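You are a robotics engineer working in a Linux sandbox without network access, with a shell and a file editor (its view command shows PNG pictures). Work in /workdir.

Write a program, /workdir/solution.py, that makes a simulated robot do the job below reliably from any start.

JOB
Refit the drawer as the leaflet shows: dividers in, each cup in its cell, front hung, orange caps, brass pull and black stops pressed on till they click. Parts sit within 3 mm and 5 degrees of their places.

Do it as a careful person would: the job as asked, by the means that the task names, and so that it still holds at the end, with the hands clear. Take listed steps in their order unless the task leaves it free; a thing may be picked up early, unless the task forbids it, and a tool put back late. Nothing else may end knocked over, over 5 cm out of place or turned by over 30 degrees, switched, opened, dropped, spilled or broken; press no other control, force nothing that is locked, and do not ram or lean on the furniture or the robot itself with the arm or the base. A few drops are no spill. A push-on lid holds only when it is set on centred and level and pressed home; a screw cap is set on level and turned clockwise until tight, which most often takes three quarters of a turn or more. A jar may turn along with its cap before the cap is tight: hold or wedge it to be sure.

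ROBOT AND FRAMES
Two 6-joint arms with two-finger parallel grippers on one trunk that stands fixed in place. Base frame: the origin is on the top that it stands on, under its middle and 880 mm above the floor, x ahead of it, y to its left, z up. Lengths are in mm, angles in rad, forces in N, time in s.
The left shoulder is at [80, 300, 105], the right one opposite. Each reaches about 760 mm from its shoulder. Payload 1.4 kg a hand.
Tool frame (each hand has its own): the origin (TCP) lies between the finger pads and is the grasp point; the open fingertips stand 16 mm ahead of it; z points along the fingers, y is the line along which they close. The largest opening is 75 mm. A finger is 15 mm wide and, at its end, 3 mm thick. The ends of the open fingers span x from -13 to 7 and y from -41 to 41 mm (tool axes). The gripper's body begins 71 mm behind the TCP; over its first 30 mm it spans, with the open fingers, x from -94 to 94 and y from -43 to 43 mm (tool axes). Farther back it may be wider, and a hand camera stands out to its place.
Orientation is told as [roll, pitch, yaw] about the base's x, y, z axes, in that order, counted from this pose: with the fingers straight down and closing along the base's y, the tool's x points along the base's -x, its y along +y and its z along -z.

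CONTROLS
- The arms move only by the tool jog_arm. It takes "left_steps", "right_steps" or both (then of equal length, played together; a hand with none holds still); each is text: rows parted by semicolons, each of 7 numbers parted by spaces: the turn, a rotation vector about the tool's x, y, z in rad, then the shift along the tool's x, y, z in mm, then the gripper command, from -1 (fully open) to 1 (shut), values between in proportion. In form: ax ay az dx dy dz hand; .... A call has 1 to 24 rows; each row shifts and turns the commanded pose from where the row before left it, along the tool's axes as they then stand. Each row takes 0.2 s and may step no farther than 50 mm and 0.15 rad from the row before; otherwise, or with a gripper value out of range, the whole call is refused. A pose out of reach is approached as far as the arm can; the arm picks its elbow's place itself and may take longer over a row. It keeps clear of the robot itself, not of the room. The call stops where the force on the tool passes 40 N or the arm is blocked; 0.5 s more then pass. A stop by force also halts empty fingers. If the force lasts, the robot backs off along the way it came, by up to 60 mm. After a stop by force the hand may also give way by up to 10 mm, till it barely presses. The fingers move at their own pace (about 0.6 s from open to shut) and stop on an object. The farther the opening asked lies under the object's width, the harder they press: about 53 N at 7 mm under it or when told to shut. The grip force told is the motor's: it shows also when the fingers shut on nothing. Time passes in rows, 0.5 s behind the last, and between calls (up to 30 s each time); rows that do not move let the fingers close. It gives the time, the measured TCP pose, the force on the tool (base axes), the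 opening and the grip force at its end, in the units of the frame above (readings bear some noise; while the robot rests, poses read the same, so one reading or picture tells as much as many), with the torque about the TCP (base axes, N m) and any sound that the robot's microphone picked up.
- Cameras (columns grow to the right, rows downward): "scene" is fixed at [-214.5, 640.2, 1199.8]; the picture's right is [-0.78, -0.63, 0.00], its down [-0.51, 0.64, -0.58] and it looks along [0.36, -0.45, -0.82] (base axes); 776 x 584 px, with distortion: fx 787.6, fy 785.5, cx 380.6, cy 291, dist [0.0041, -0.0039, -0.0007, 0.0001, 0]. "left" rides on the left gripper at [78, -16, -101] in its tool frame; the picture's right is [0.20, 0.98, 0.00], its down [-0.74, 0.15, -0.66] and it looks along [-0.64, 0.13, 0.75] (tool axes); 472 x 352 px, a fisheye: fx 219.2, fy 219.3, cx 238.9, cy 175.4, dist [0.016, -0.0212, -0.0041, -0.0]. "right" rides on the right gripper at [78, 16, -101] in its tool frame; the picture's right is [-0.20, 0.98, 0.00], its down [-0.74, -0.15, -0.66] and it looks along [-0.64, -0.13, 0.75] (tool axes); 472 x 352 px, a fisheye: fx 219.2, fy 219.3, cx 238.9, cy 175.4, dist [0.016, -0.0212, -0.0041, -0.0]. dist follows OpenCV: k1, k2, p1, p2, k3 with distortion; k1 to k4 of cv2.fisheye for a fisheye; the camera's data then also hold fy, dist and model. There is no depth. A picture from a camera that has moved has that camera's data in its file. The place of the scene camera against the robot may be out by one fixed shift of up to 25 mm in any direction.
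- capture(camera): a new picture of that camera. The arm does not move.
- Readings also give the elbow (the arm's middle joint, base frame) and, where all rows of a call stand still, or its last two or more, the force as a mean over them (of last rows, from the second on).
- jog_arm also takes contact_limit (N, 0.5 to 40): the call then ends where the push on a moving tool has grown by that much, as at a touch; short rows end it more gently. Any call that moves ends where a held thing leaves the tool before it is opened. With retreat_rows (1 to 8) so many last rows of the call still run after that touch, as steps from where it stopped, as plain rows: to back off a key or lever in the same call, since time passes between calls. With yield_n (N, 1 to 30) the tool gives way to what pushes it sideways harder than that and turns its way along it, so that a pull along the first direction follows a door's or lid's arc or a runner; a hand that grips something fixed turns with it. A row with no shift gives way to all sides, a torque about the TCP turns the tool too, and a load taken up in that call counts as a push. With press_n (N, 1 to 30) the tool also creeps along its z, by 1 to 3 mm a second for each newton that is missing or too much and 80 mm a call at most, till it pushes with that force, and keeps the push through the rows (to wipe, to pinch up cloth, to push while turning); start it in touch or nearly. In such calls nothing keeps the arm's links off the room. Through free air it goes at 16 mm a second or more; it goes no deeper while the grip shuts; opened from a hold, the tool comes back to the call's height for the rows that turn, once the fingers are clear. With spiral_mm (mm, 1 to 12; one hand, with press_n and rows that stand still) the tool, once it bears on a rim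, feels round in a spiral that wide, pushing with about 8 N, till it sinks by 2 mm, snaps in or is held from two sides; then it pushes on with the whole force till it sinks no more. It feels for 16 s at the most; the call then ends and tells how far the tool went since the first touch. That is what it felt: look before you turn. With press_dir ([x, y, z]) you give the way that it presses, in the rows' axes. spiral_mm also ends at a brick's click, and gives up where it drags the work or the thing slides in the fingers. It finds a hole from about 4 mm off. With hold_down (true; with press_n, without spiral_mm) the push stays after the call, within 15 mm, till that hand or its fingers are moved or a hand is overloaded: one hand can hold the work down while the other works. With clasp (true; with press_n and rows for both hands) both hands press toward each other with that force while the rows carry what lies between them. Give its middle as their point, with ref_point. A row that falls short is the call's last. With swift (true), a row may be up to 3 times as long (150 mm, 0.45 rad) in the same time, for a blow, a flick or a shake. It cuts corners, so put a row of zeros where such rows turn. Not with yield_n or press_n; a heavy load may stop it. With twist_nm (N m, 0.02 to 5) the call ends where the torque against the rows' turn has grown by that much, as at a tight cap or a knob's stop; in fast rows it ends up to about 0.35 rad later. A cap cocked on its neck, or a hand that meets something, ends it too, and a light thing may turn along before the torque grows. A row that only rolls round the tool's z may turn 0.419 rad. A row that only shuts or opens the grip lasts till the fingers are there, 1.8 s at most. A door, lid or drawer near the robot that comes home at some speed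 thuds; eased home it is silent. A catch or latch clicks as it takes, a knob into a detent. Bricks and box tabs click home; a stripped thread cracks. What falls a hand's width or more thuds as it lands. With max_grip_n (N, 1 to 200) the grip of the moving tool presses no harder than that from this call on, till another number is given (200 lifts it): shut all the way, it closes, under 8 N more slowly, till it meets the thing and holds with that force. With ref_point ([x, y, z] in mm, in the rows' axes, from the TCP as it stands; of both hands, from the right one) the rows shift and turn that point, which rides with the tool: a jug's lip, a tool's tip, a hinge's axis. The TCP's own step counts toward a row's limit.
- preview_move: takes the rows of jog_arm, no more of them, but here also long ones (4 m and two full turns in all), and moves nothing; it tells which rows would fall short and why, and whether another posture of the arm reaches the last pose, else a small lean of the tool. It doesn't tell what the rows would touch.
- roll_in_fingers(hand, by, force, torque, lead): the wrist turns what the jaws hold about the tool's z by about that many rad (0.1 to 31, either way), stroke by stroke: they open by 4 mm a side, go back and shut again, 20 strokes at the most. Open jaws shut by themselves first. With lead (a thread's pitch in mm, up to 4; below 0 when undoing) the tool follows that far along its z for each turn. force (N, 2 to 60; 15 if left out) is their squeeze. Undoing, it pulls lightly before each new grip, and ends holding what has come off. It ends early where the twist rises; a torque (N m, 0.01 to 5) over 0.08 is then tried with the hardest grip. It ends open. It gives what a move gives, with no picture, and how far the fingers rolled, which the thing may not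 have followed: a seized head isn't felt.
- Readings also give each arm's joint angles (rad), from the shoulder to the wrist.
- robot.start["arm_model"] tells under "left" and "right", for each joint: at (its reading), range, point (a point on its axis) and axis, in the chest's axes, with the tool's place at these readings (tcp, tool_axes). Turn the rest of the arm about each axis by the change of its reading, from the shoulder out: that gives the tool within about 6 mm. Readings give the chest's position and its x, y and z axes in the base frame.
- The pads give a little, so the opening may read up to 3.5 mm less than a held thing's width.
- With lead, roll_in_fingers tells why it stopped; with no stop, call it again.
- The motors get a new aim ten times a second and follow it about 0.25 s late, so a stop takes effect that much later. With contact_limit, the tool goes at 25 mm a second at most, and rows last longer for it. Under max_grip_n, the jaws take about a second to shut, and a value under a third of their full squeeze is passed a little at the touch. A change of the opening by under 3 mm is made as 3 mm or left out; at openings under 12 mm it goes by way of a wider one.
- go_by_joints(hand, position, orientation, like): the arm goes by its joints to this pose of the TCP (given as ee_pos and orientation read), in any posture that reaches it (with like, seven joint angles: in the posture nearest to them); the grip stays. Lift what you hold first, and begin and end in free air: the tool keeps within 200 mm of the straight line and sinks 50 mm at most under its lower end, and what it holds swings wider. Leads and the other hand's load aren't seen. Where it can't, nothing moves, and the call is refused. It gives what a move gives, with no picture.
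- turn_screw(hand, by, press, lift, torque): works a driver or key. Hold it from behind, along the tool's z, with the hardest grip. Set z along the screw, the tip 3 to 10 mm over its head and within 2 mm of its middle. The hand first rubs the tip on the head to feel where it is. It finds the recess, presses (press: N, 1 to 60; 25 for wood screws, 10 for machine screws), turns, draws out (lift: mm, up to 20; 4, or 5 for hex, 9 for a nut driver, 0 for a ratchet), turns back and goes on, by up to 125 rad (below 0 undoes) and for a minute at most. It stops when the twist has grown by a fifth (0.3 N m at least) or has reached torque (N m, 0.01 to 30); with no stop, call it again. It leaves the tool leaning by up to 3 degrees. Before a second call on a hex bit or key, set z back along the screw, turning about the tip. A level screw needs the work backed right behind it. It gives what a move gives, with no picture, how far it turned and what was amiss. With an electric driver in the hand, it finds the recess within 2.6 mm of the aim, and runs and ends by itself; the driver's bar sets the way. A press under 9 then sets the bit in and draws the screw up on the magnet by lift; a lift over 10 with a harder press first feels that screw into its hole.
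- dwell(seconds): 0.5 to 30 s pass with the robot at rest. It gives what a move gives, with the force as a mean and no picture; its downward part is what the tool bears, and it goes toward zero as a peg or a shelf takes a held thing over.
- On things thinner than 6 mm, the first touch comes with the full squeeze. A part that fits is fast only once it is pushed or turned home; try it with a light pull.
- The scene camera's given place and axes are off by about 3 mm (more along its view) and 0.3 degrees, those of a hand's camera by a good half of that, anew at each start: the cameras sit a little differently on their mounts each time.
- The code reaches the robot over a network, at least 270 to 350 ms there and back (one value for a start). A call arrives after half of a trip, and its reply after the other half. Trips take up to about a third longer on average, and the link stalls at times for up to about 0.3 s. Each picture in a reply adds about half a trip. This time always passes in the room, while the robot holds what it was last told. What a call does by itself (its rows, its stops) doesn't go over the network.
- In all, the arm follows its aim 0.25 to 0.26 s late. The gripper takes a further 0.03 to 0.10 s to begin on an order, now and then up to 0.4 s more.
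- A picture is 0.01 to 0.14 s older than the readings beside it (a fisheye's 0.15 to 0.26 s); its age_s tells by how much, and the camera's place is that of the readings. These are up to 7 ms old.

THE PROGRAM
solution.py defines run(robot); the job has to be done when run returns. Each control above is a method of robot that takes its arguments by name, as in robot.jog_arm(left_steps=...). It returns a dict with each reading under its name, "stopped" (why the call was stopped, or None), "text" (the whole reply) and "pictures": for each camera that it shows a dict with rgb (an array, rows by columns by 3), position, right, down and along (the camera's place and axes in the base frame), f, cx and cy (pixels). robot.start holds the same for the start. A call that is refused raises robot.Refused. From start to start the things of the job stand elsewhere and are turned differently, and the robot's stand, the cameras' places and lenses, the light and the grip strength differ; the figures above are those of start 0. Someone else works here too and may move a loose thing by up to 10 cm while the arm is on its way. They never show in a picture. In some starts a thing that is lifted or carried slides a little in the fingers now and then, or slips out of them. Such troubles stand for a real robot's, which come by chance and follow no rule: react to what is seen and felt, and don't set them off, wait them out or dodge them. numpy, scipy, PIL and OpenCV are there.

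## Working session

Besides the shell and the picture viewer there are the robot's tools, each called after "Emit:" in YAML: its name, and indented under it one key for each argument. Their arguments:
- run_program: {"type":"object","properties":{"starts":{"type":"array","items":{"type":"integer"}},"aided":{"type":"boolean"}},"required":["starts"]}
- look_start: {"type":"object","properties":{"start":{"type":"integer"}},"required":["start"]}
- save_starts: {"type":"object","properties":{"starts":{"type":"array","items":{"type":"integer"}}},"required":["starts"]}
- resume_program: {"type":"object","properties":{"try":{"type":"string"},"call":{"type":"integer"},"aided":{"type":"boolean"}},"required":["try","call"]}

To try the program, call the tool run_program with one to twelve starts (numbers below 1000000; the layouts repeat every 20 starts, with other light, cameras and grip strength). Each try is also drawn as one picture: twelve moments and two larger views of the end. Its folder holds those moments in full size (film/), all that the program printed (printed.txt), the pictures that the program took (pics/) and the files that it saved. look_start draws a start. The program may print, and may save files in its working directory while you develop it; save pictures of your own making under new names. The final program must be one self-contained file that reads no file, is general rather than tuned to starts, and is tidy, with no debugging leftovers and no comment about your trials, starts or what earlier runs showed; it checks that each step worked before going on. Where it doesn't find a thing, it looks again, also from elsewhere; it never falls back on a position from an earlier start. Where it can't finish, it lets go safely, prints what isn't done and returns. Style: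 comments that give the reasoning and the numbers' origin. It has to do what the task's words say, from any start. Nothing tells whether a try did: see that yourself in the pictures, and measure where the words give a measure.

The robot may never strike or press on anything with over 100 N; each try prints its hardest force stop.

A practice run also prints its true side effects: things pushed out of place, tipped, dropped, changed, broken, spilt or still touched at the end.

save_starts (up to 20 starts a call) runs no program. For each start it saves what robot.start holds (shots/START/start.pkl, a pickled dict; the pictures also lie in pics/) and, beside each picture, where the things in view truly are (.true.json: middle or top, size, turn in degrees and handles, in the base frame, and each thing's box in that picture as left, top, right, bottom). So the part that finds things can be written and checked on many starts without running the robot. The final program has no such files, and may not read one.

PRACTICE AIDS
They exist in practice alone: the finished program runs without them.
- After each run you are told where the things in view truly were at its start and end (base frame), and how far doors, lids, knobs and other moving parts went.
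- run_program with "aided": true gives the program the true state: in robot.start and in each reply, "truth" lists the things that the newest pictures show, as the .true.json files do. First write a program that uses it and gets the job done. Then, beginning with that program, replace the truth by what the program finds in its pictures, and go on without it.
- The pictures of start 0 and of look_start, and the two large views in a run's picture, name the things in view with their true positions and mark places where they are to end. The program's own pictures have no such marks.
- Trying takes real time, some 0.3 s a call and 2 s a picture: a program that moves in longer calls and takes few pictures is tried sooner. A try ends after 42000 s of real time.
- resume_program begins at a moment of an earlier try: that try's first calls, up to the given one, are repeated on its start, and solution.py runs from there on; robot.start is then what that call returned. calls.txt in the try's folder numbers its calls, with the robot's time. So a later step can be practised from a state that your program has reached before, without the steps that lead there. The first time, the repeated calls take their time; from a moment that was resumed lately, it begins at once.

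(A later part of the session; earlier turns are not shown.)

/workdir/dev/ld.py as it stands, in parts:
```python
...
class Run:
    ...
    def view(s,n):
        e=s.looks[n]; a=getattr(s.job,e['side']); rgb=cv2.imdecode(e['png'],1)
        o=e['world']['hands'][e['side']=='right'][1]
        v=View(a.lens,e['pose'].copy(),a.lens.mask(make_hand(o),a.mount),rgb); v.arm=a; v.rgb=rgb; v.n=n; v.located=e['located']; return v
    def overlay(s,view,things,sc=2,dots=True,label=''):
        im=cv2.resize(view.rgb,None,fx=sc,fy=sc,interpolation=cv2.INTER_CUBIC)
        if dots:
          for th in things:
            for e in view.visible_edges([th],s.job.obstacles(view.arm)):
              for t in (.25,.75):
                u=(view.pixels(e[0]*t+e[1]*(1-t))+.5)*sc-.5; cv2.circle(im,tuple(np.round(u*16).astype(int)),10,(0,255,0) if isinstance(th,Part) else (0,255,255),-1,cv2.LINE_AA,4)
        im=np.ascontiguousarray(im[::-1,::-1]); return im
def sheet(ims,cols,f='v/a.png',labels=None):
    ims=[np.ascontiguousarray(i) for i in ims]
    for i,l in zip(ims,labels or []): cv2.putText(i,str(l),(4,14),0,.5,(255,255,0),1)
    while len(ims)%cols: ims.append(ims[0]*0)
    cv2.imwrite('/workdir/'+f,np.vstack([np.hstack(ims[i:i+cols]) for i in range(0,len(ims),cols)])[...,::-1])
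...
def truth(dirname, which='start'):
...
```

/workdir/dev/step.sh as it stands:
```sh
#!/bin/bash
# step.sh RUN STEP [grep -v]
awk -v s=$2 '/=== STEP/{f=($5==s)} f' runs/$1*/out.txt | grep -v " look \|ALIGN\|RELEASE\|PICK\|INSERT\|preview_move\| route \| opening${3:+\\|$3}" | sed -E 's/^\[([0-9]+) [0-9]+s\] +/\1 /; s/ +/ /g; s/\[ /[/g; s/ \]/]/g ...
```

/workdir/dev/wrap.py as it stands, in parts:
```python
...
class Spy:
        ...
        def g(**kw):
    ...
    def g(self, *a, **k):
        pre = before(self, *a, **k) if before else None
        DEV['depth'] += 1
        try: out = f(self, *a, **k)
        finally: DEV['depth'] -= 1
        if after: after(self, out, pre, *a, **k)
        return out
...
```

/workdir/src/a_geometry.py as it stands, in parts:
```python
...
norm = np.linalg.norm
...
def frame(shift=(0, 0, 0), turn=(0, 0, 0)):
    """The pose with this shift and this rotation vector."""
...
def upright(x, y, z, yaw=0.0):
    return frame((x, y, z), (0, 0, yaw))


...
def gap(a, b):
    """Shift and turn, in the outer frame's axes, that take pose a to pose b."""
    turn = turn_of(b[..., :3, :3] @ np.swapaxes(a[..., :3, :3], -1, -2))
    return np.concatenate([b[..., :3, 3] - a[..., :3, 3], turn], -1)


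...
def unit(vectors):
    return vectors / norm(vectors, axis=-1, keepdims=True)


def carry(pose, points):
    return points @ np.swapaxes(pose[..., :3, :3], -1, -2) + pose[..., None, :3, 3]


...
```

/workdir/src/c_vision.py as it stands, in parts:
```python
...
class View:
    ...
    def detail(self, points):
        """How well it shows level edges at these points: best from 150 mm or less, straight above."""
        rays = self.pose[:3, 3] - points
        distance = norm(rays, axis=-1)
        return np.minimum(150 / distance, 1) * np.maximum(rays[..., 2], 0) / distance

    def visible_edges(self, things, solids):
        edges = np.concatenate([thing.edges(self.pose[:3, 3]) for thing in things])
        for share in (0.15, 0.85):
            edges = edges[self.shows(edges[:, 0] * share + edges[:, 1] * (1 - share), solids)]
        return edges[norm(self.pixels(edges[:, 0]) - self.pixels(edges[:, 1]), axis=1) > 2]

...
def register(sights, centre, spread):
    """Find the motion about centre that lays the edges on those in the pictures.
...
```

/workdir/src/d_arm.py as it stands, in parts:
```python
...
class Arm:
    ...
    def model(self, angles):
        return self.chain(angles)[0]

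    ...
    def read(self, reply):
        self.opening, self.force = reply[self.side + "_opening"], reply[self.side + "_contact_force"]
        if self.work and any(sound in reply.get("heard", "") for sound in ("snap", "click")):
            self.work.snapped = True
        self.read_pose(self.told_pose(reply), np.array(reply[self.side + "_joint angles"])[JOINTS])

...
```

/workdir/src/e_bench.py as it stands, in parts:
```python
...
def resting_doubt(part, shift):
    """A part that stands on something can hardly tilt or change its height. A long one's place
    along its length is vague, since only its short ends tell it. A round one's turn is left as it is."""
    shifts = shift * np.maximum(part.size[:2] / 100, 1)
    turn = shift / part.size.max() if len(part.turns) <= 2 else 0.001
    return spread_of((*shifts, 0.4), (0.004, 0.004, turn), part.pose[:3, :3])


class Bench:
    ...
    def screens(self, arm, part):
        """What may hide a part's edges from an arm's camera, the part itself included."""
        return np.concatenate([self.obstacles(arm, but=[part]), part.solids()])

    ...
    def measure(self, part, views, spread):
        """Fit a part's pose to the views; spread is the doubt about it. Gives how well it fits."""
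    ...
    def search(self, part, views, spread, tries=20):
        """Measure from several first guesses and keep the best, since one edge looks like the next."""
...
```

```bash
cd /workdir; for s in 64 69 70; do echo "#### $s"; W=170 dev/step.sh 025_start$s 11 | head -42; done
```

```text
#### 64
465 === STEP 11 real 2045
470 grip right front pick [337.6 -410.1 94.9] [-0.3 -8.7 0.1] w 18 place [176. 0. 107.] [0. -8.6 90.] final
475 search front 1 fit 0.3 moved [5.5 -0.7 0.0] at [343.3 -411.2 17.] [0.1 -0.2 -90.]
483 m front 1 fit 0.6 moved [0.2 1.1 -1.8] at [153.3 -0.8 55.4] [0.6 0.8 -0.]
491 m front 2 fit 0.3 moved [-0.2 -5.0 2.0] at [170.6 -3.7 49.1] [-1. -0.3 -0.]
491 search front 2 fit 0.3 moved [0.0 -0.5 0.0] at [170.6 -4.3 49.1] [-1. -0.3 -0.]
491 search front 2 fit 0.3 moved [0.0 -0.5 0.0] at [170.6 -4.2 49.2] [-1. -0.3 -0.1]
494 m front 2 fit 0.3 moved [0.1 -0.8 0.0] at [171.6 -1.1 47.1] [-0.1 -0. -0.1]
494 search front 2 fit 0.3 moved [-0.0 0.0 -0.0] at [171.6 -1.1 47.] [-0.2 -0.1 0.]
494 search front 2 fit 0.3 moved [-0.1 0.1 2.4] at [171.5 -0.9 49.5] [-1.5 0.3 -0.1]
495 r push 0 xyz [-2. -0.1 -0.] z 35.1 Fz -2
497 m front 2 fit 0.3 moved [-0.0 0.1 1.2] at [175.3 1. 36.1] [-0.3 1. 0.1]
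497 search front 2 fit 0.3 moved [0.0 2.5 -0.4] at [175.3 3.5 35.7] [-0.3 0.9 0.3]
497 search front 2 fit 0.4 moved [0.0 2.1 -0.8] at [175.3 3.1 35.3] [-0.1 1. 0.5]
498 r push 1.5 xyz [-1.7 0.4 0.1] z 29.1 Fz 1
498 SINK True offset [-1.6 0.3 0.1] [0.4 -0.1 0.4 -0.1]
503 search front 2 fit 0.2 moved [3.3 0.6 2.7] at [177.7 1. 31.9] [-0.1 1.9 0.2]
507 search front 3 fit 0.2 moved [-0.2 2.0 0.1] at [177.4 3. 32.1] [0.5 2.2 -0.3]
510 search front 4 fit 0.2 moved [0.9 -3.5 0.1] at [178.3 -0.5 32.3] [0.2 1.6 -0.2]
510 CHECK NOT
516 grip left front pick [180.5 -0.8 110.2] [-1.7 -17. -89.7] w 18 place [176. 0. 107.] [0. -17.2 -90.] final
521 search front 1 fit 0.2 moved [9.6 9.2 -0.4] at [188. 8.8 31.8] [0.2 1.7 -0.]
523 search front 1 fit 0.3 moved [0.2 20.4 0.4] at [188.2 29.2 32.3] [0.2 1.3 0.]
525 search front 1 fit 0.3 moved [0.1 5.0 0.1] at [188.4 34.3 32.4] [0.2 1.4 -0.]
528 SETBACK the fingers missed the front
531 FIND front
542 DETECT front [188.6 -18.5 15.9] [-0. -0.2 -0.]
542 SETBACK no grip on the front can be reached
542 SETBACK no grip on the front can be reached
542 SETBACK no grip on the front can be reached
542 SETBACK no grip on the front can be reached
542 SETBACK no grip on the front can be reached
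542 SETBACK no grip on the front can be reached
542 SETBACK no grip on the front can be reached
542 SETBACK no grip on the front can be reached
542 SETBACK no grip on the front can be reached
542 SETBACK no grip on the front can be reached
542 SETBACK no grip on the front can be reached
542 SETBACK no grip on the front can be reached
542 Traceback (most recent call last):
 File "solution.py", line 1918, in run
#### 69
487 === STEP 11 real 2098
492 grip right front pick [339.3 -411.1 94.8] [-0.3 -0.3 -0.3] w 18 place [332.8 -368.4 94.] [0. -0. -99.1] RELAY
497 search front 1 fit 0.4 moved [-5. 0.3 -0.4] at [334.8 -411.1 16.4] [-0.3 0.3 89.8]
501 SET_DOWN
505 m front 1 fit 0.2 moved [0.5 0.4 -0.1] at [334.1 -369.9 35.3] [0. -0.8 -9.1]
505 search front 1 fit 0.3 moved [-0.6 -3.9 -1.6] at [333.5 -373.8 33.7] [-0.1 -1.1 -9.1]
505 search front 1 fit 0.3 moved [-1.4 -9.4 0.] at [332.7 -379.3 35.3] [0. -0.7 -9.]
506 r push 0 xyz [0.3 -1.1 5.7] z 16.7 Fz 7
510 search front 1 fit 0.4 moved [0.0 0.8 0.0] at [333. -368.7 16.1] [0.2 -0.4 -9.2]
513 grip right front pick [332.4 -368.8 94.1] [-0.4 -0.2 80.8] w 18 place [176. 0. 107.] [0. -0. 90.] final
518 search front 1 fit 0.5 moved [0.7 7.2 0.3] at [333.7 -361.4 16.4] [0.5 -0.1 -9.]
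520 search front 1 fit 0.4 moved [-0.1 -0.3 0.0] at [333.6 -361.8 16.5] [0.4 0.1 -9.]
529 m front 1 fit 0.4 moved [-0.2 -6.1 1.7] at [209.7 17.1 88.6] [3.2 -10.8 -6.]
529 search front 1 fit 0.4 moved [-0.3 -1.4 0.1] at [209.4 15.7 88.8] [2.7 -10.7 -6.1]
537 m front 2 fit 0.3 moved [-0.4 -12.3 -1.7] at [209.1 11.2 85.9] [1. -8.7 -6.7]
537 search front 2 fit 0.4 moved [-0.7 -2.8 0.8] at [208.3 8.4 86.7] [0.5 -8.7 -6.8]
540 m front 2 fit 0.4 moved [-0.1 -8.6 1.2] at [208.7 8.7 86.5] [0.7 -9.2 -6.9]
540 search front 2 fit 0.4 moved [0.1 -0.1 0.9] at [208.8 8.6 87.4] [0.1 -9.7 -6.9]
543 m front 2 fit 0.4 moved [-1.1 -8.7 0.3] at [208.5 8.6 86.2] [0.7 -8. -6.8]
546 m front 2 fit 0.3 moved [-1.0 -7.8 0.9] at [208.6 9.1 84.9] [1.2 -8.2 -6.9]
546 search front 2 fit 0.4 moved [0.1 -0.2 1.8] at [208.7 8.8 86.8] [0. -8.7 -6.8]
547 <jog_arm> stopped in row 24 (right hand): the force on the tool passed its limit at 40 N (the readings are from after the stop); the commanded pose is now the md one 
547 SETBACK the right arm stopped: stopped in row 24 (right hand): the force on the tool passed its limit at 40 N (the readings are from after the stop); the commanded po
549 <jog_arm> stopped in row 18 (right hand): the force on the tool passed its limit at 40 N (the readings are from after the stop); the commanded pose is now the md one 
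549 SETBACK the left arm stopped: stopped in row 18 (right hand): the force on the tool passed its limit at 40 N (the readings are from after the stop); the commanded pos
550 grip right front pick [205.7 10.3 158.3] [-7.2 -40. 90.2] w 18 place [114.8 90.6 69.] [2.1 -34.7 93.2] RELAY
550 SET_DOWN
554 <jog_arm> stopped in row 14 (right hand): the force on the tool passed its limit at 41 N (the readings are from after the stop); the commanded pose is now the md one 
554 SETBACK the right arm stopped: stopped in row 14 (right hand): the force on the tool passed its limit at 41 N (the readings are from after the stop); the commanded po
555 grip right front pick [197. 84. 156.7] [-23.9 -37.1 97.] w 18 place [109.3 49.7 69.] [2.1 -34.7 94.] RELAY
555 SET_DOWN
561 m front 1 fit 0.3 moved [-0.7 4.1 0.7] at [113.1 54.2 29.] [4.7 -1.7 4.3]
561 search front 1 fit 0.4 moved [-0.2 1.2 0.7] at [112.8 55.4 29.8] [5.1 -1.6 4.4]
561 search front 1 fit 0.4 moved [3.3 -23.1 6.8] at [116.2 32.2 36.7] [-18.4 -3. 5.8]
562 <jog_arm> stopped in row 22 (right hand): the force on the tool passed its limit at 43 N (the readings are from after the stop); the commanded pose is now the md one 
562 SETBACK the right arm stopped: stopped in row 22 (right hand): the force on the tool passed its limit at 43 N (the readings are from after the stop); the commanded po
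563 SET_DOWN
568 m front 1 fit 0.0 moved [-0.4 0.1 -0.1] at [105.5 67.3 3.3] [-2.8 2.4 -4.5]
568 search front 1 fit 0.0 moved [0.0 -0.1 0.1] at [105.6 67.1 3.4] [-2.9 2.4 -4.5]
568 search front 1 fit 0.2 moved [3.3 -4.2 20.1] at [108.8 63.1 23.4] [-12.7 2. -4.2]
570 <jog_arm> stopped in row 4 (right hand): the force on the tool passed its limit at 42 N (the readings are from after the stop); the commanded pose is now the md one s
570 SETBACK the right arm stopped: stopped in row 4 (right hand): the force on the tool passed its limit at 42 N (the readings are from after the stop); the commanded pos
#### 70
504 === STEP 11 real 2229
509 grip right front pick [340. -410.5 94.9] [-0.5 -8.7 -0.] w 18 place [321.5 -371.7 94.] [-0. -8.6 -101.7] RELAY
514 search front 1 fit 0.5 moved [-1.1 -0.4 -0.1] at [339. -411.6 16.8] [-0.3 0.4 90.]
518 SET_DOWN
522 m front 1 fit 0.5 moved [-0.0 -2.4 -0.5] at [320.3 -373.3 35.1] [-0.4 -0.4 -11.8]
523 r push 0 xyz [0.2 0.2 6.1] z 17.1 Fz 6
527 search front 1 fit 0.5 moved [-0.7 0.5 0.0] at [321.3 -371. 16.] [-0. -0.1 -11.7]
531 grip right front pick [321.2 -371. 94.] [-0.1 0. 78.3] w 18 place [176. 0. 107.] [0. -0. 90.] final
536 search front 1 fit 0.5 moved [0.2 2.5 0.2] at [321.5 -368.6 16.2] [0.2 0.2 -11.6]
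544 m front 1 fit 0.4 moved [1.5 1.0 -0.3] at [212.2 -12.9 87.2] [-1.3 -11.1 5.6]
552 m front 2 fit 0.5 moved [-1.2 -1.0 1.5] at [212.3 -13.3 88.7] [0. -9.8 5.6]
555 m front 2 fit 0.5 moved [0.0 0.1 0.3] at [212.1 -13.1 88.9] [0.1 -9.7 5.5]
558 m front 2 fit 0.5 moved [0.0 -0.6 0.1] at [212.1 -13.1 88.8] [0.1 -9.8 5.6]
561 m front 2 fit 0.5 moved [-0.0 -0.4 0.1] at [212.1 -13.3 88.8] [0.1 -9.9 5.6]
563 r push 0 xyz [20.5 -15.4 47.] z 83.4 Fz 33
564 r push 3 xyz [20.8 -15.5 47.2] z 83.7 Fz 34
566 m front 2 fit 0.4 moved [-1.0 -2.3 4.2] at [211.7 -13.6 88.3] [0.1 -10.1 5.6]
566 STIR
568 r push 2 xyz [21.6 -15.9 50.7] z 86.9 Fz 31
570 m front 2 fit 0.5 moved [0.0 -2.5 -0.4] at [212. -13.7 88.5] [-0. -9.4 5.6]
570 SINK False offset [36. -13.6 59.5] [58.0 58.0 61.0 60.9]
575 m front 2 fit 0.5 moved [0.9 -0.6 -0.7] at [211.9 -13.7 88.4] [0.1 -9.7 5.6]
578 m front 2 fit 0.5 moved [-0.0 0.3 0.2] at [212. -13.6 88.5] [0.1 -9.7 5.6]
581 m front 2 fit 0.5 moved [0.2 -0.1 -0.0] at [211.9 -13.7 88.4] [0. -9.9 5.6]
584 m front 2 fit 0.5 moved [-0.0 0.7 0.1] at [211.9 -13.6 88.5] [0. -9.9 5.6]
585 <jog_arm> stopped in row 15 (right hand): the force on the tool passed its limit at 40 N (the readings are from after the stop); the commanded pose is now the md one 
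585 SETBACK the right arm stopped: stopped in row 15 (right hand): the force on the tool passed its limit at 40 N (the readings are from after the stop); the commanded po
588 grip right front pick [200.8 -12. 168.1] [-10.6 -2.6 95.2] w 18 place [175.5 2.5 103.8] [0.2 -1.6 88.4] final
592 m front 1 fit 0.4 moved [-0.7 6.6 -2.4] at [124.6 28. 26.] [5.7 6.2 -4.1]
600 m front 2 fit 0.5 moved [1.1 8. 0.4] at [143.3 22.6 20.9] [5.8 5.7 -4.9]
600 SETBACK the right arm cannot reach
604 grip right front pick [138.6 23.6 105.2] [9.5 4.6 81.2] w 18 place [109.7 -117.5 77.4] [-0. 8.1 88.4] RELAY
604 SET_DOWN
606 <jog_arm> None the right upper arm leant on something, up to 6 N
607 <jog_arm> None the right upper arm leant on something, up to 8 N
608 m front 1 fit 0.4 moved [0.2 -2.6 0.5] at [113.3 -95.8 0.6] [2.1 0.5 -0.7]
608 search front 1 fit 0.5 moved [1.1 3.2 -1.6] at [114.5 -92.6 -1.] [1.4 -0.3 -0.5]
609 <jog_arm> None the right upper arm leant on something, up to 7 N
609 r push 0 xyz [3.9 18.8 2.3] z -2.3 Fz 20
610 <jog_arm> None the right upper arm leant on something, up to 5 N
611 <jog_arm> None the right upper arm leant on something, up to 5 N
613 search front 1 fit 0.2 moved [0.7 -3.4 0.2] at [114.9 -97.4 0.2] [0.1 -0.1 -0.1]
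```

```bash
cd /workdir; grep -h "DETECT front" runs/025*/out.txt runs/023*/out.txt | head -30 | cut -c1-100; cat dev/det.py
```

```text
[50 85s]  DETECT front [ 340.4 -411.3   16.2] [-0.   0.  89.7]
[50 91s]  DETECT front [ 339.7 -411.1   16.3] [-0.   0.2 89.9]
[51 88s]  DETECT front [ 337.8 -410.4   16.9] [  0.1  -0.3 -89.9]
[542 1031s]   DETECT front [188.6 -18.5  15.9] [-0.  -0.2 -0. ]
[50 92s]  DETECT front [ 338.7 -409.3   16.3] [ 0.4  0.2 89.6]
[51 86s]  DETECT front [ 339.4 -411.    17.5] [ 0.1  0.1 89.9]
[51 92s]  DETECT front [ 339.9 -411.2   17.3] [ 0.1 -0.1 89.6]
[50 88s]  DETECT front [ 339.5 -410.9   17.1] [ 0.   0.2 89.9]
[51 90s]  DETECT front [ 339.8 -411.4   16.8] [-0.3  0.3 89.7]
[50 86s]  DETECT front [ 340.1 -411.1   16.9] [-0.1  0.4 89.9]
[639 1292s]   DETECT front None
[667 1354s]   DETECT front [158.  -65.1  -0.3] [-0.1  0.3  5.6]
[50 84s]  DETECT front [ 340.1 -411.1   17.2] [ 0.1  0.1 90.2]
[51 93s]  DETECT front [ 339.4 -411.5   16.1] [ 0.1 -0.2 89.7]
[52 94s]  DETECT front [ 339.1 -411.2   17.8] [ 0.   0.1 89.8]
[50 86s]  DETECT front [ 340.5 -411.8   17.2] [-0.1  0.4 89.9]
[50 85s]  DETECT front [ 339.7 -411.7   18.3] [-0.2  0.4 90.1]
[50 84s]  DETECT front [ 339.8 -411.6   17.2] [-0.   0.3 89.9]
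[50 88s]  DETECT front [ 339.5 -411.1   16.1] [-0.2  0.2 89.8]
[51 91s]  DETECT front [ 339.  -411.7   17.5] [-0.1  0.3 89.8]
[51 87s]  DETECT front [ 339.1 -410.4   17.1] [-0.  -0.  89.8]
[50 85s]  DETECT front [ 339.4 -411.2   17.5] [ 0.2 -0.1 89.7]
[50 88s]  DETECT front [ 339.4 -410.8   17.5] [ 0.1  0.3 89.8]
exec(open('/workdir/dev/ld.py').read())
for name in sys.argv[1:]:
    r=Run(name); job=r.job; views=[r.view(n) for n in list(r.looks)[:14]]; T=truth(r.dir); t=time.time()
    for a in job.arms: a.hand.pose=frame((0,0,5000)); a.forearm.pose=frame((0,0,5000))
    names=list(dict.fromkeys(p.name for p in job.parts)); line=''; F=[]; f=job.search
    job.search=lambda *a,**k: (F.append(f(*a,**k)),F[-1])[1]
    for nm in names:
        F.clear(); tw=[p for p in job.parts if p.name==nm]; job.detect(tw,views,BOARD+np.array(tw[0].stands)); ts=[P for n,P in T if n==nm]
        def err(P,part=tw[0]):
            es=[gap(Q@upright(0,0,0,tn),P)*[1,1,1,57,57,57] for Q in ts for tn in part.turns]; e=min(es,key=lambda e:norm(e[:3])+abs(e[5])/3); return e[[0,1,2,5]]
        es=[err(p.pose) if p.found else None for p in tw]
        worst=max(norm(e[:3])+(abs(e[3])>90)*500 if e is not None else 999 for e in es)
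        line+=' | %s %.1f %.2f'%(nm.split()[0][:3],worst,min(F,default=0))
        if worst>5: print('   ',nm,es)
    print(name,'%.0fs'%(time.time()-t),line,flush=True)
```

```bash
cd /workdir; cat > dev/t6.py <<'E'
exec(open('/workdir/dev/ld.py').read())
for name in sys.argv[1:]:
    r=Run(name); job=r.job; views=[r.view(n) for n in list(r.looks)[:14]]
    for a in job.arms: a.hand.pose=frame((0,0,5000)); a.forearm.pose=frame((0,0,5000))
    T=truth(r.dir); p=job.front; P=[t for n,t in T if n=='front'][0]; out=[]
    near=[v for v in views if v.detail(carry(P,p.patches)).mean()>.15]
    for flip in (0,np.pi):
        p.pose=P@upright(0,0,0,flip); job.measure(p,near,resting_doubt(p,4)); f=job.measure(p,near,resting_doubt(p,1)); 
        p.pose=P@upright(0,0,0,flip); f2=job.search(p,near,resting_doubt(p,4),6)
        out.append('%.2f %.2f'%(f,f2))
    print(name,len(near),out)
    if name.endswith('64'):
        p.pose=P; sheet([r.overlay(v,[p],1.2) for v in near],3,labels=[v.n for v in near])
E
OMP_NUM_THREADS=1 python3 dev/t6.py 025_start{62,63,64,65,66,67,68,69,70}
```

```text
025_start62 6 ['0.31 0.32', '0.26 0.27']
025_start63 6 ['0.47 0.47', '0.37 0.39']
025_start64 6 ['0.40 0.40', '0.43 0.43']
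025_start65 6 ['0.36 0.36', '0.28 0.28']
025_start66 6 ['0.50 0.48', '0.38 0.38']
025_start67 6 ['0.40 0.39', '0.30 0.30']
025_start68 6 ['0.48 0.48', '0.36 0.35']
025_start69 6 ['0.36 0.36', '0.30 0.29']
025_start70 6 ['0.51 0.50', '0.44 0.43']
```

View /workdir/v/a.png

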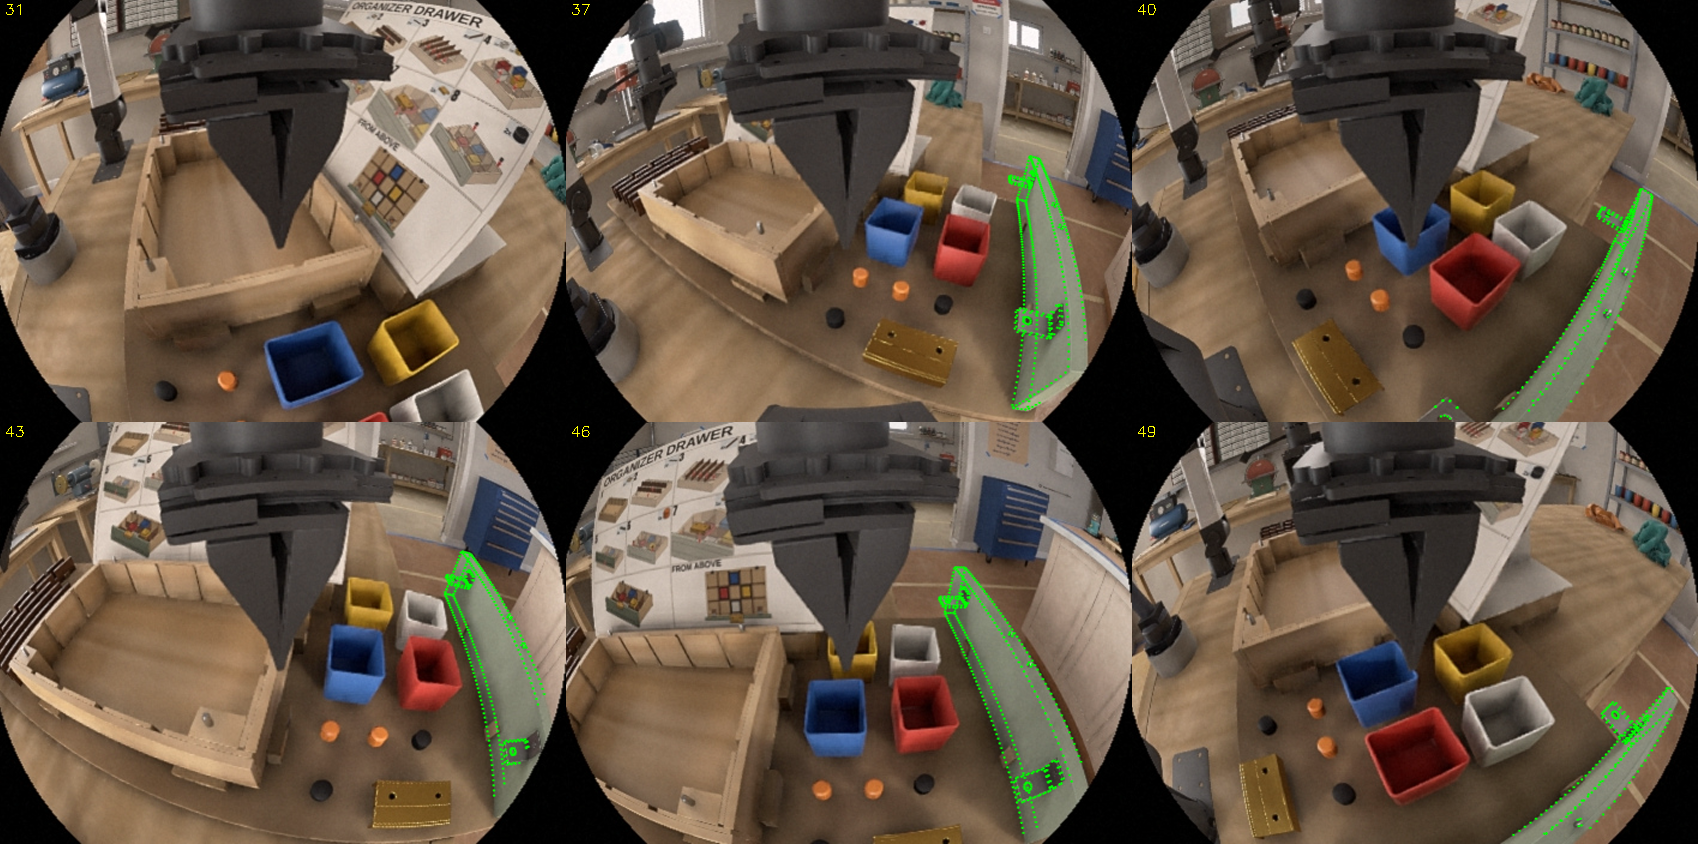

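```bash
cd /workdir; cat > dev/t6.py <<'E'
exec(open('/workdir/dev/ld.py').read())
for name in sys.argv[1:]:
    r=Run(name); job=r.job; views=[r.view(n) for n in list(r.looks)[:14]]
    for a in job.arms: a.hand.pose=frame((0,0,5000)); a.forearm.pose=frame((0,0,5000))
    T=truth(r.dir); out=[]
    for nm in ('front','brass pull'):
      p=next(p for p in job.parts if p.name==nm); P=[t for n,t in T if n==nm][0]
      near=[v for v in views if v.detail(carry(P,p.patches)).mean()>.15]
      for flip in (0,np.pi):
        p.pose=P@upright(0,0,0,flip); job.measure(p,near,resting_doubt(p,4)); f=job.measure(p,near,resting_doubt(p,1))
        sights = [(view, view.visible_edges([p], job.screens(view.arm, p))) for view in near]
        _,_,m,t=register(sights,p.pose[:3,3],resting_doubt(p,1))
        e=np.concatenate([e for _,e in sights]); ac=np.abs(unit(e[:, 1] - e[:, 0]) @ p.pose[:3, p.size.argmax()]) < 0.9
        out.append('%.2f (%.0f/%.0f; %.0f/%.0f)'%(f,m.sum(),t.sum(),m[ac].sum(),t[ac].sum()))
    print(name[-2:],' | '.join(out))
E
OMP_NUM_THREADS=1 python3 dev/t6.py 025_start{62,63,64,65,66,67,68,69,70,71,72,73}
```

```text
62 0.31 (130/381; 30/108) | 0.26 (89/272; 12/62) | 0.46 (60/121; 24/52) | 0.42 (56/120; 20/51)
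63 0.47 (190/372; 46/107) | 0.37 (123/270; 21/71) | 0.56 (65/114; 31/54) | 0.47 (58/115; 25/55)
64 0.40 (139/341; 40/99) | 0.43 (111/255; 18/41) | 0.51 (59/119; 28/52) | 0.45 (56/118; 23/52)
65 0.36 (139/385; 44/120) | 0.28 (83/251; 16/69) | 0.44 (55/119; 21/51) | 0.38 (51/119; 17/51)
66 0.50 (204/375; 53/114) | 0.38 (158/326; 22/77) | 0.55 (68/123; 33/59) | 0.47 (62/124; 27/60)
67 0.40 (166/406; 46/115) | 0.30 (127/347; 18/77) | 0.56 (73/125; 33/59) | 0.46 (65/126; 25/59)
68 0.48 (174/347; 50/107) | 0.35 (134/310; 23/81) | 0.55 (66/115; 29/53) | 0.45 (59/116; 22/55)
69 0.36 (172/407; 36/118) | 0.30 (137/343; 15/73) | 0.46 (55/116; 21/49) | 0.39 (51/116; 17/48)
70 0.51 (215/401; 60/122) | 0.44 (162/309; 22/60) | 0.55 (69/128; 33/58) | 0.46 (63/128; 26/58)
71 0.54 (180/330; 50/92) | 0.42 (133/257; 14/45) | 0.60 (77/124; 33/55) | 0.48 (68/124; 23/55)
72 0.29 (103/310; 28/104) | 0.25 (82/265; 15/77) | 0.46 (53/119; 27/56) | 0.40 (49/120; 22/56)
73 0.50 (207/382; 54/115) | 0.36 (158/332; 20/77) | 0.55 (68/124; 34/59) | 0.47 (62/125; 27/60)
```

```bash
cd /workdir; for s in 62 66; do echo "#### $s"; awk '/=== STEP/{f=($5==13)} f' runs/025_start$s/out.txt | grep -v " look \|preview" | sed -E 's/ +/ /g' | head -16 | cut -c1-220; done; echo; awk '/=== STEP/{f=($5==9)} f' runs/025_start69/out.txt | grep -v " look \|preview" | sed -E 's/ +/ /g' | head -22 | cut -c1-200
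```

```text
#### 62
[674 1307s] === STEP 13 real 2878
[675 1307s] route r to [ 291.2 -299.9 159.2] [ 0.2 -6.3 -0.5] ok
[683 1311s] grip right orange cap pick [ 249.4 -213.1 36.9] [ 0. -0.1 -0. ] w 16 place [99.1 59.8 20.5] [ 0. -0. 122.5] RELAY
[683 1311s] PICK orange cap
[684 1332s] opening r 36 -> 36.0
[685 1332s] route r to [ 249.4 -213.1 68.4] [ 0. -0.1 -0. ] ok
[688 1338s] search orange cap 1 fit 0.53 moved [ 0.15 -0.04 0.22 1.73 -1.98 -0.34] at [ 249.6 -213.1 16.6] [ 0.1 -0.2 -0.1]
[691 1345s] opening r 0 -> 15.0
[692 1348s] SET_DOWN
[693 1348s] route r to [99.4 59.3 57.6] [ 0. -0.1 122.5] ok
[695 1357s] <jog_arm> None heard: pop
[697 1361s] measure orange cap 1 fit 0.37 moved [-0.99 0.79 0.53 -0.09 -0.1 -0.04] at [154.1 60.5 104.1] [-16.5 5. 123.4]
[698 1367s] <jog_arm> stopped in row 21 (right hand): the force on the tool passed its limit at 41 N (the readings are from after the stop); the commanded pose is now the measured one stopped in row 21 (right hand): the 
[698 1367s] SETBACK the right arm stopped: stopped in row 21 (right hand): the force on the tool passed its limit at 41 N (the readings are from after the stop); the commanded pose is now the measured one
[700 1370s] grip right orange cap pick [141.9 60. 117.8] [-17.1 6.3 122.6] w 16 place [92. 79.4 18.9] [ -0. -0.1 100.7] RELAY
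[700 1370s] SET_DOWN
#### 66
[606 1182s] === STEP 13 real 2637
[607 1182s] route r to [ 293.3 -298.6 158.1] [ 0.1 -5.9 0.3] ok
[624 1188s] grip right orange cap pick [ 249.9 -259.1 36.7] [ 0. -0. -0.] w 16 place [108.3 -18.4 20.5] [ 0. -0. 90.] RELAY
[624 1188s] PICK orange cap
[625 1212s] opening r 36 -> 35.8
[626 1212s] route r to [ 249.9 -259.1 68.2] [ 0. -0. -0.] ok
[629 1217s] search orange cap 1 fit 0.59 moved [-0.24 -0.21 0.01 -0.06 -0.03 -0. ] at [ 249.6 -259.3 16.2] [ 0. -0. -0.]
[632 1224s] opening r 0 -> 15.0
[633 1227s] SET_DOWN
[634 1227s] route r to [108.3 -18.3 58.6] [-0. -0. 90.] ok
[638 1238s] measure orange cap 1 fit 0.57 moved [ 0.36 -0.12 -0.03 0.07 0. 0. ] at [109.8 -18.3 18.4] [-0.2 0.2 89.9]
[639 1242s] follow r push 0 err [ 2 -9 -9 10 -2 -1] xyz [-0.7 1.8 4.8 9.5 0.6 3.6] z -0.3 Fz 6
[639 1242s] RELEASE
[641 1245s] opening r 25 -> 25.0
[643 1248s] search orange cap 1 fit 0.63 moved [ 0.38 -0.26 0. 0.06 -0. 0. ] at [108. -16.7 0. ] [-0. -0. 90.2]
[644 1248s] route r to [ 293.7 -299.1 158.2] [-0. -6. 0.3] ok

[383 737s] === STEP 9 real 1802
[384 737s] route l to [296.1 300.8 158.8] [-0.5 -6.2 -0.2] ok
[386 742s] route r to [ 299. -298.3 158.2] [ 0.4 -6.1 0. ] ok
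[388 746s] grip right yellow cup pick [ 401.9 -244.3 73.1] [ 0. -25.8 -0.5] w 52 place [292.7 -60. 86. ] [ 0. -25.8 0. ] final
[388 746s] PICK yellow cup
[389 749s] opening r 72 -> 71.7
[390 749s] route r to [ 401.9 -244.3 105.1] [ 0. -25.8 -0.5] ok
[393 755s] search yellow cup 1 fit 0.42 moved [-0.76 0.38 -0.09 0.11 -0.01 7.85] at [ 405.5 -243.9 17. ] [ 0. -0. 0.]
[396 763s] opening r 0 -> 51.7
[397 766s] <jog_arm> stopped in row 10 (right hand): the held thing left the tool; the commanded pose is now the measured one stopped in row 10 (right hand): the held thing left the tool; the commande
[397 766s] SETBACK the right arm stopped: stopped in row 10 (right hand): the held thing left the tool; the commanded pose is now the measured one
[398 768s] opening r 46.1 -> 45.9
[399 768s] route r to [ 300.5 -298.1 158.3] [ 0.4 -6.4 0. ] ok
[401 772s] FIND yellow cup
[402 772s] route r to [ 362.6 -225.6 156. ] [ 0. -8.7 25.2] ok
[405 775s] route r to [ 339.4 -176.2 164.3] [ 0. -3. 33.6] ok
[408 779s] route r to [ 309. -176.7 164.7] [ 0. -0.8 30.9] ok
[411 782s] route r to [ 299.9 -298.7 157.7] [ 0.4 -6.2 -0.3] ok
[412 785s] DETECT yellow cup [ 401.6 -243.9 17.2] [ 0.6 0.1 -0.3]
[413 785s] grip right yellow cup pick [ 398.7 -244.4 73.7] [ 0.6 -17.1 -0.5] w 52 place [294. -60. 86.6] [ 0. -17.2 0. ] final
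[413 785s] PICK yellow cup
[414 790s] opening r 72 -> 72.1
```

```bash
cd /workdir; grep -n -B9 -A3 "heard: pop" runs/025_start66/out.txt | grep -v " look \|preview" | sed -E 's/ +/ /g' | cut -c1-200; cat > dev/t7.py <<'E'
exec(open('/workdir/dev/ld.py').read())
# peak force-ish evidence of blocked transits: end errors of fast moves
for d in sorted(glob.glob('runs/%s*'%sys.argv[1])):
    r=Run(d[5:]); E=[]
    for e in r.log:
        if e['k']=='follow' and e['free']:
            a=getattr(r.job,e['side']); g=gap(a.model(e['aim']),a.model(e['q1'])); E.append((norm(g[:3]),e['n'],np.max(e['speed']),e['load']))
    E.sort(key=lambda x:-x[0]); print(d[-2:],' '.join('%.0f@%d/%d/%s'%(a,b,c,(l or '-')[:5]) for a,b,c,l in E[:7]))
E
OMP_NUM_THREADS=1 python3 dev/t7.py 025
```

```text
612-[646 1254s] grip left orange cap pick [108. -16.7 20.5] [ 0. 0. -89.8] w 16 place [210. 126. 109.1] [ -0. -0. -30.] final
613-[646 1254s] PICK orange cap
614-[647 1257s] opening l 36 -> 35.8
615-[648 1257s] route l to [108. -16.7 52. ] [ 0. 0. -89.8] ok
617-[652 1268s] search orange cap 1 fit 0.60 moved [-0.12 -2.13 0.01 -0.03 0.01 0. ] at [107.9 -18.8 0. ] [ 0. -0. 90.2]
618-[655 1275s] opening l 0 -> 15.0
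619-[656 1278s] INSERT
620-[657 1278s] route l to [210.3 125.8 152.2] [ 0. -0. -30.] ok
621:[658 1284s] <jog_arm> None heard: pop
623-[660 1286s] measure orange cap 1 fit 0.53 moved [-0.27 -0.2 -0.12 0.07 0.05 0. ] at [210.4 125.8 129.8] [ -0.3 -0.4 150.4]
624-[660 1286s] ALIGN
62 99@696/60/orang 88@695/160/orang 18@699/25/orang 12@703/160/orang 10@709/70/- 10@65/160/long  9@704/60/orang
63 8@153/30/short 6@169/25/short 6@725/160/- 5@210/30/short 5@722/70/- 5@137/160/- 5@170/30/short
64 5@378/70/- 5@148/160/short 5@181/160/- 5@512/160/- 4@96/160/- 4@316/160/blue  4@335/70/-
65 8@41/160/- 8@28/60/- 7@742/160/- 7@735/70/- 7@104/160/long  6@244/30/short 6@682/70/orang
66 6@857/30/black 6@900/70/- 6@605/25/- 5@822/70/- 5@870/30/black 5@651/30/- 5@650/160/-
67 8@380/70/- 7@711/30/brass 6@729/160/- 6@351/160/red c 6@704/160/brass 6@240/160/- 5@172/70/-
68 11@612/25/orang 8@1083/160/- 8@1035/160/- 8@629/160/- 8@1024/160/- 7@964/160/- 7@1154/160/-
69 88@553/160/front 49@535/30/front 48@528/160/front 48@571/70/front 47@541/30/front 46@538/30/front 45@544/30/front
70 49@553/30/front 49@573/30/front 49@576/30/front 49@582/30/front 49@579/30/front 49@559/30/front 48@556/30/front
71 9@874/60/black 9@873/160/black 8@718/160/brass 8@806/160/black 7@641/70/orang 7@725/30/brass 7@775/160/-
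72 8@201/30/short 7@747/70/orang 6@194/160/short 6@812/160/- 6@792/160/- 6@823/160/- 5@808/160/-
73 6@346/160/red c 5@304/160/blue  5@758/160/- 5@966/30/- 5@714/25/- 5@737/160/- 5@978/70/-
```

```bash
cd /workdir; dev/step.sh 025_start62 12 'push [0-9] \|push 1[0-9] \|push 2[0-9] ' | tail -48; dev/step.sh 025_start73 13 'push [0-9] \|push 1[0-9] \|push 2[0-9] ' | tail -18; cat dev/push.py
```

```text
512 === STEP 12 real 2218
533 grip right pick [248.2 -258.9 36.9] [-0. -8.7 -0.] w 16 place [208.6 -126.8 109.] [0. -8.6 30.] final
538 search 1 fit 0.5 moved [-0.7 -0.3 0.6] at [249.1 -259.2 17.2] [-0.3 -0.2 0.]
545 m 1 fit 0.3 moved [-0.4 0.0 -0.3] at [209. -123.2 129.9] [0.6 0.3 29.8]
547 m 1 fit 0.4 moved [0.7 -0.2 0.5] at [212.7 -126.5 106.6] [0.2 -0.5 30.]
549 m 1 fit 0.4 moved [0.3 -0.1 0.2] at [211.1 -125.1 102.2] [-0.2 0.2 30.]
551 m 1 fit 0.4 moved [-0.1 0.3 -0.0] at [209.9 -125.8 93.9] [0. -0.3 30.1]
552 SINK True offset [-0.1 0.0 2.2] [2.2 2.2]
556 search 1 fit 0.4 moved [0.2 0.7 1.1] at [210.1 -125.2 92.] [0.1 -0.1 30.1]
556 CHECK yes
558 PRESS orange cap
573 r push 30 xyz [-1. -1.7 -1.6] z 118.9 Fz 25
574 r push 34 xyz [-0.3 -0.9 -2.9] z 117.6 Fz 27
575 r push 38 xyz [-1.4 -1.8 -4.5] z 116.0 Fz 31
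576 r push 42 xyz [-1.4 -1.9 -4.7] z 115.8 Fz 31
577 r push 46 xyz [-1.6 -2.1 -4.9] z 115.6 Fz 34
578 r push 50 xyz [-1.5 -2. -5.] z 115.5 Fz 37
581 search 1 fit 0.3 moved [1.1 -0.4 2.9] at [211.2 -126.4 91.5] [-0.8 -0.8 28.8]
581 CHECK yes
583 PRESS orange cap
598 r push 30 xyz [-1.3 -1.1 -2.4] z 118.1 Fz 23
599 r push 34 xyz [-1.3 -1.1 -2.5] z 118.0 Fz 24
600 r push 38 xyz [-1.7 -1.6 -3.6] z 116.9 Fz 27
601 r push 42 xyz [-2. -2.2 -4.5] z 116.0 Fz 31
602 r push 46 xyz [-2.2 -2.4 -5.] z 115.6 Fz 36
603 r push 50 xyz [-2.3 -2.4 -5.1] z 115.5 Fz 37
606 search 1 fit 0.3 moved [1.0 0.7 1.4] at [211.1 -125.3 90.] [1.4 0.6 30.]
606 CHECK yes
608 PRESS orange cap
623 r push 30 xyz [0.2 -0.8 -2.5] z 118.0 Fz 22
624 r push 34 xyz [0.3 -0.7 -2.4] z 118.2 Fz 24
625 r push 38 xyz [-0.5 -1.3 -4.2] z 116.3 Fz 26
626 r push 42 xyz [-0.7 -1.5 -4.4] z 116.1 Fz 30
627 r push 46 xyz [-1. -1.5 -4.6] z 115.9 Fz 32
628 r push 50 xyz [-1. -1.6 -4.9] z 115.6 Fz 37
631 search 1 fit 0.4 moved [0.9 1.7 0.3] at [211. -124.3 88.9] [-1.4 -1.2 30.7]
631 CHECK yes
633 PRESS orange cap
648 r push 30 xyz [-0.8 -1.3 -1.5] z 119.0 Fz 25
649 r push 34 xyz [-0.1 -0.8 -2.5] z 118.0 Fz 24
650 r push 38 xyz [-0.6 -1.4 -3.7] z 116.8 Fz 28
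651 r push 42 xyz [-0.7 -1.3 -4.] z 116.5 Fz 31
652 r push 46 xyz [-0.7 -1.4 -4.1] z 116.4 Fz 35
653 r push 50 xyz [-0.9 -1.2 -4.2] z 116.3 Fz 39
656 search 1 fit 0.5 moved [0.9 0.8 3.0] at [211. -125.2 91.7] [0. -1.3 30.7]
656 CHECK yes
658 PRESS orange cap
672 <jog_arm> None heard: snap
683 l push 34 xyz [0.3 0.6 -2.2] z 118.3 Fz 23
684 l push 38 xyz [0.1 0.8 -3.4] z 117.1 Fz 26
685 l push 42 xyz [-0.2 1.3 -4.7] z 115.8 Fz 29
686 l push 46 xyz [-0.5 1.7 -5.1] z 115.4 Fz 32
687 l push 50 xyz [-0.5 1.7 -5.4] z 115.1 Fz 37
690 search 1 fit 0.4 moved [0.2 -0.1 3.9] at [210.3 125.9 92.6] [0.1 0.5 120.3]
690 CHECK yes
692 PRESS orange cap
707 l push 30 xyz [-0.7 -0.2 -1.1] z 119.4 Fz 20
708 l push 34 xyz [-1.8 1.1 -3.] z 117.5 Fz 26
709 l push 38 xyz [-1.5 0.8 -4.1] z 116.4 Fz 26
710 l push 42 xyz [-1.7 1.1 -5.2] z 115.3 Fz 29
711 l push 46 xyz [-1.9 1.3 -5.6] z 114.9 Fz 34
712 l push 50 xyz [-1.9 1.3 -5.7] z 114.8 Fz 36
713 <jog_arm> stopped in row 7 (left hand): the force on the tool passed its limit at 42 N (the readings are from after the stop); the commanded pose 
713 SETBACK the left arm stopped: stopped in row 7 (left hand): the force on the tool passed its limit at 42 N (the readings are from after the stop);
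715 search 1 fit 0.4 moved [0.6 0.3 1.8] at [210.7 126.4 90.5] [-0.9 1.1 120.]
715 CHECK yes
import sys,re,glob
for d in sorted(glob.glob('runs/%s*'%sys.argv[1])):
    step=0; out={}
    for l in open(d+'/out.txt'):
        m=re.search(r'=== STEP (\d+)',l)
        if m: step=int(m[1]); continue
        if step<12: continue
        o=out.setdefault(step,[])
        if 'SINK' in l: m=re.search(r'SINK (\w+) offset \[(.*?)\]',l); o.append(m[1][0]+'('+','.join('%.1f'%float(v) for v in m[2].split())+')')
        elif 'PRESS' in l: press=True; last=None
        elif 'snap' in l and 'heard' in l: o.append('SNAP'); o.append(None)
        elif 'follow' in l and ' push ' in l:
            m=re.search(r'push (\S+).* z (\S+) Fz (\S+)',l)
            if o and o[-1] is None: o[-1]='%s/%s after %s'%(m[1],m[3],last)
            last='%s/%s'%(m[1],m[3])
        elif 'SETBACK' in l: o.append('S!')
        elif 'opening' in l and ' 0 -> ' in l and float(l.split()[-1])>5: o.append('w'+l.split()[-1])
    print(d[-2:])
    for k,v in out.items(): print('   ',k,' '.join(map(str,v))[:170])
```

```bash
cd /workdir; python3 dev/push.py 025 | sed 's/w1[0-9.]* //g; s/w40[0-9.]* //g; s/w39[0-9.]* //g' | cut -c1-200
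```

```text
62
    12 T(-0.1,0.0,2.3) SNAP 26/22 after 22/19
    13 S! F(1.7,-1.1,11.2) T(-0.6,1.2,2.5) SNAP 26/18 after 22/15
    14 T(0.0,0.1,1.2) SNAP 18/17 after 14/14
    15 T(-0.6,0.4,-0.6) SNAP 38/30 after 34/24
    16 F(1.1,0.2,6.1) SNAP 8/10 after 3/2 T(-0.1,-0.2,-2.4)
63
    12 T(0.0,0.3,1.9) SNAP 18/13 after 14/13
    13 T(1.2,0.3,0.9) SNAP 22/14 after 18/14
    14 S! T(-0.3,-0.1,1.6) SNAP 30/22 after 26/21
    15 F(0.8,-0.4,9.3) F(0.9,-0.0,9.4) F(-0.1,-0.3,9.7) T(-0.5,-0.3,0.8) SNAP 46/34 after 42/29
    16 T(-1.2,0.6,0.1) SNAP 26/16 after 22/14
64
65
    12 T(0.3,0.1,2.2) SNAP 30/22 after 26/19
    13 T(1.9,-1.0,-0.3) SNAP 38/25 after 34/23
    14 S! S! F(2.0,-0.4,6.5) T(0.1,0.7,1.7) SNAP 38/24 after 34/22
    15 T(-1.1,0.2,-1.1) SNAP 34/20 after 30/18
    16 F(1.1,-0.0,7.1) T(-0.6,-0.3,-0.8) SNAP 22/12 after 18/9
66
    12 T(0.8,0.9,2.3) SNAP None S!
    13 T(0.6,0.0,1.0) SNAP 30/20 after 26/18
    14 T(-0.3,0.5,1.5) SNAP 30/23 after 26/19
    15 T(-1.6,-0.2,0.7) SNAP 26/19 after 22/16
    16 F(0.9,1.0,8.1) T(-1.2,0.1,0.6) SNAP 22/16 after 18/13
67
    12 T(0.4,0.1,1.9) SNAP 18/20 after 14/17
    13 T(-0.1,0.1,2.3) SNAP 38/28 after 34/26
    14 T(0.5,0.7,1.1) SNAP 18/18 after 14/16
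    15 S! S! S! S! S! S! S! S! S! S! S! S! S! S!
68
    12 F(0.3,-1.1,11.4) SNAP 0/-5 after 3/12 T(-0.7,-0.7,1.2)
    13 T(1.1,-0.6,1.8) SNAP 30/20 after 26/15
    14 T(-0.2,-0.9,1.5) SNAP 30/23 after 26/21
    15 S! S! F(0.4,1.0,7.9) F(0.1,-0.0,8.1) F(0.8,0.0,8.2) T(-1.0,-1.6,-0.6) SNAP 34/26 after 30/22
    16 S! S! S! S! S! S! S! SNAP 8/11 after 0/2 T(-0.7,-0.5,-1.4)
69
70
71
    12 T(-0.0,0.1,1.7) SNAP 42/30 after 38/25
    13 T(0.1,0.4,0.9) SNAP None S!
    14 F(2.1,1.1,6.6) T(0.7,-0.1,1.7) SNAP 18/14 after 14/11
    15 F(1.6,-0.6,8.7) F(1.2,-0.2,8.7) F(-0.3,-0.2,7.0) T(0.5,0.5,1.1) SNAP 22/14 after 18/12
    16 F(1.1,0.2,8.8) F(0.7,0.6,8.9) F(0.3,0.8,8.8) T(-0.1,-0.3,0.2) SNAP 30/23 after 26/20
72
    12 T(0.1,-0.1,2.4) SNAP 18/15 after 14/12
    13 T(0.6,0.3,2.1) SNAP 22/14 after 18/12
    14 S! S! S! S! T(0.1,0.2,1.0) SNAP 18/18 after 14/12
    15 T(-0.1,0.5,-1.4) SNAP 42/31 after 38/27
    16 T(-0.9,0.7,0.7) SNAP 34/23 after 30/20
73
    12 T(0.2,-0.2,2.4) SNAP None S!
    13 T(0.5,0.0,2.1) SNAP None S!
    14 T(-0.2,-0.2,1.8) SNAP 26/22 after 22/17
    15 F(0.2,-1.4,9.1) F(1.6,-0.0,9.2) F(0.2,-0.5,7.5) F(1.5,-0.9,9.2) F(1.2,0.1,9.1) F(0.9,0.2,9.2) S! F(0.9,-0.9,8.7) F(0.5,-0.7,8.8) T(-1.1,-1.6,0.4) SNAP 30/21 after 2
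    16 F(0.9,1.0,8.3) F(1.0,0.3,8.6) F(1.4,-0.0,8.7) T(0.5,-0.7,0.2) SNAP 26/19 after 22/16
```

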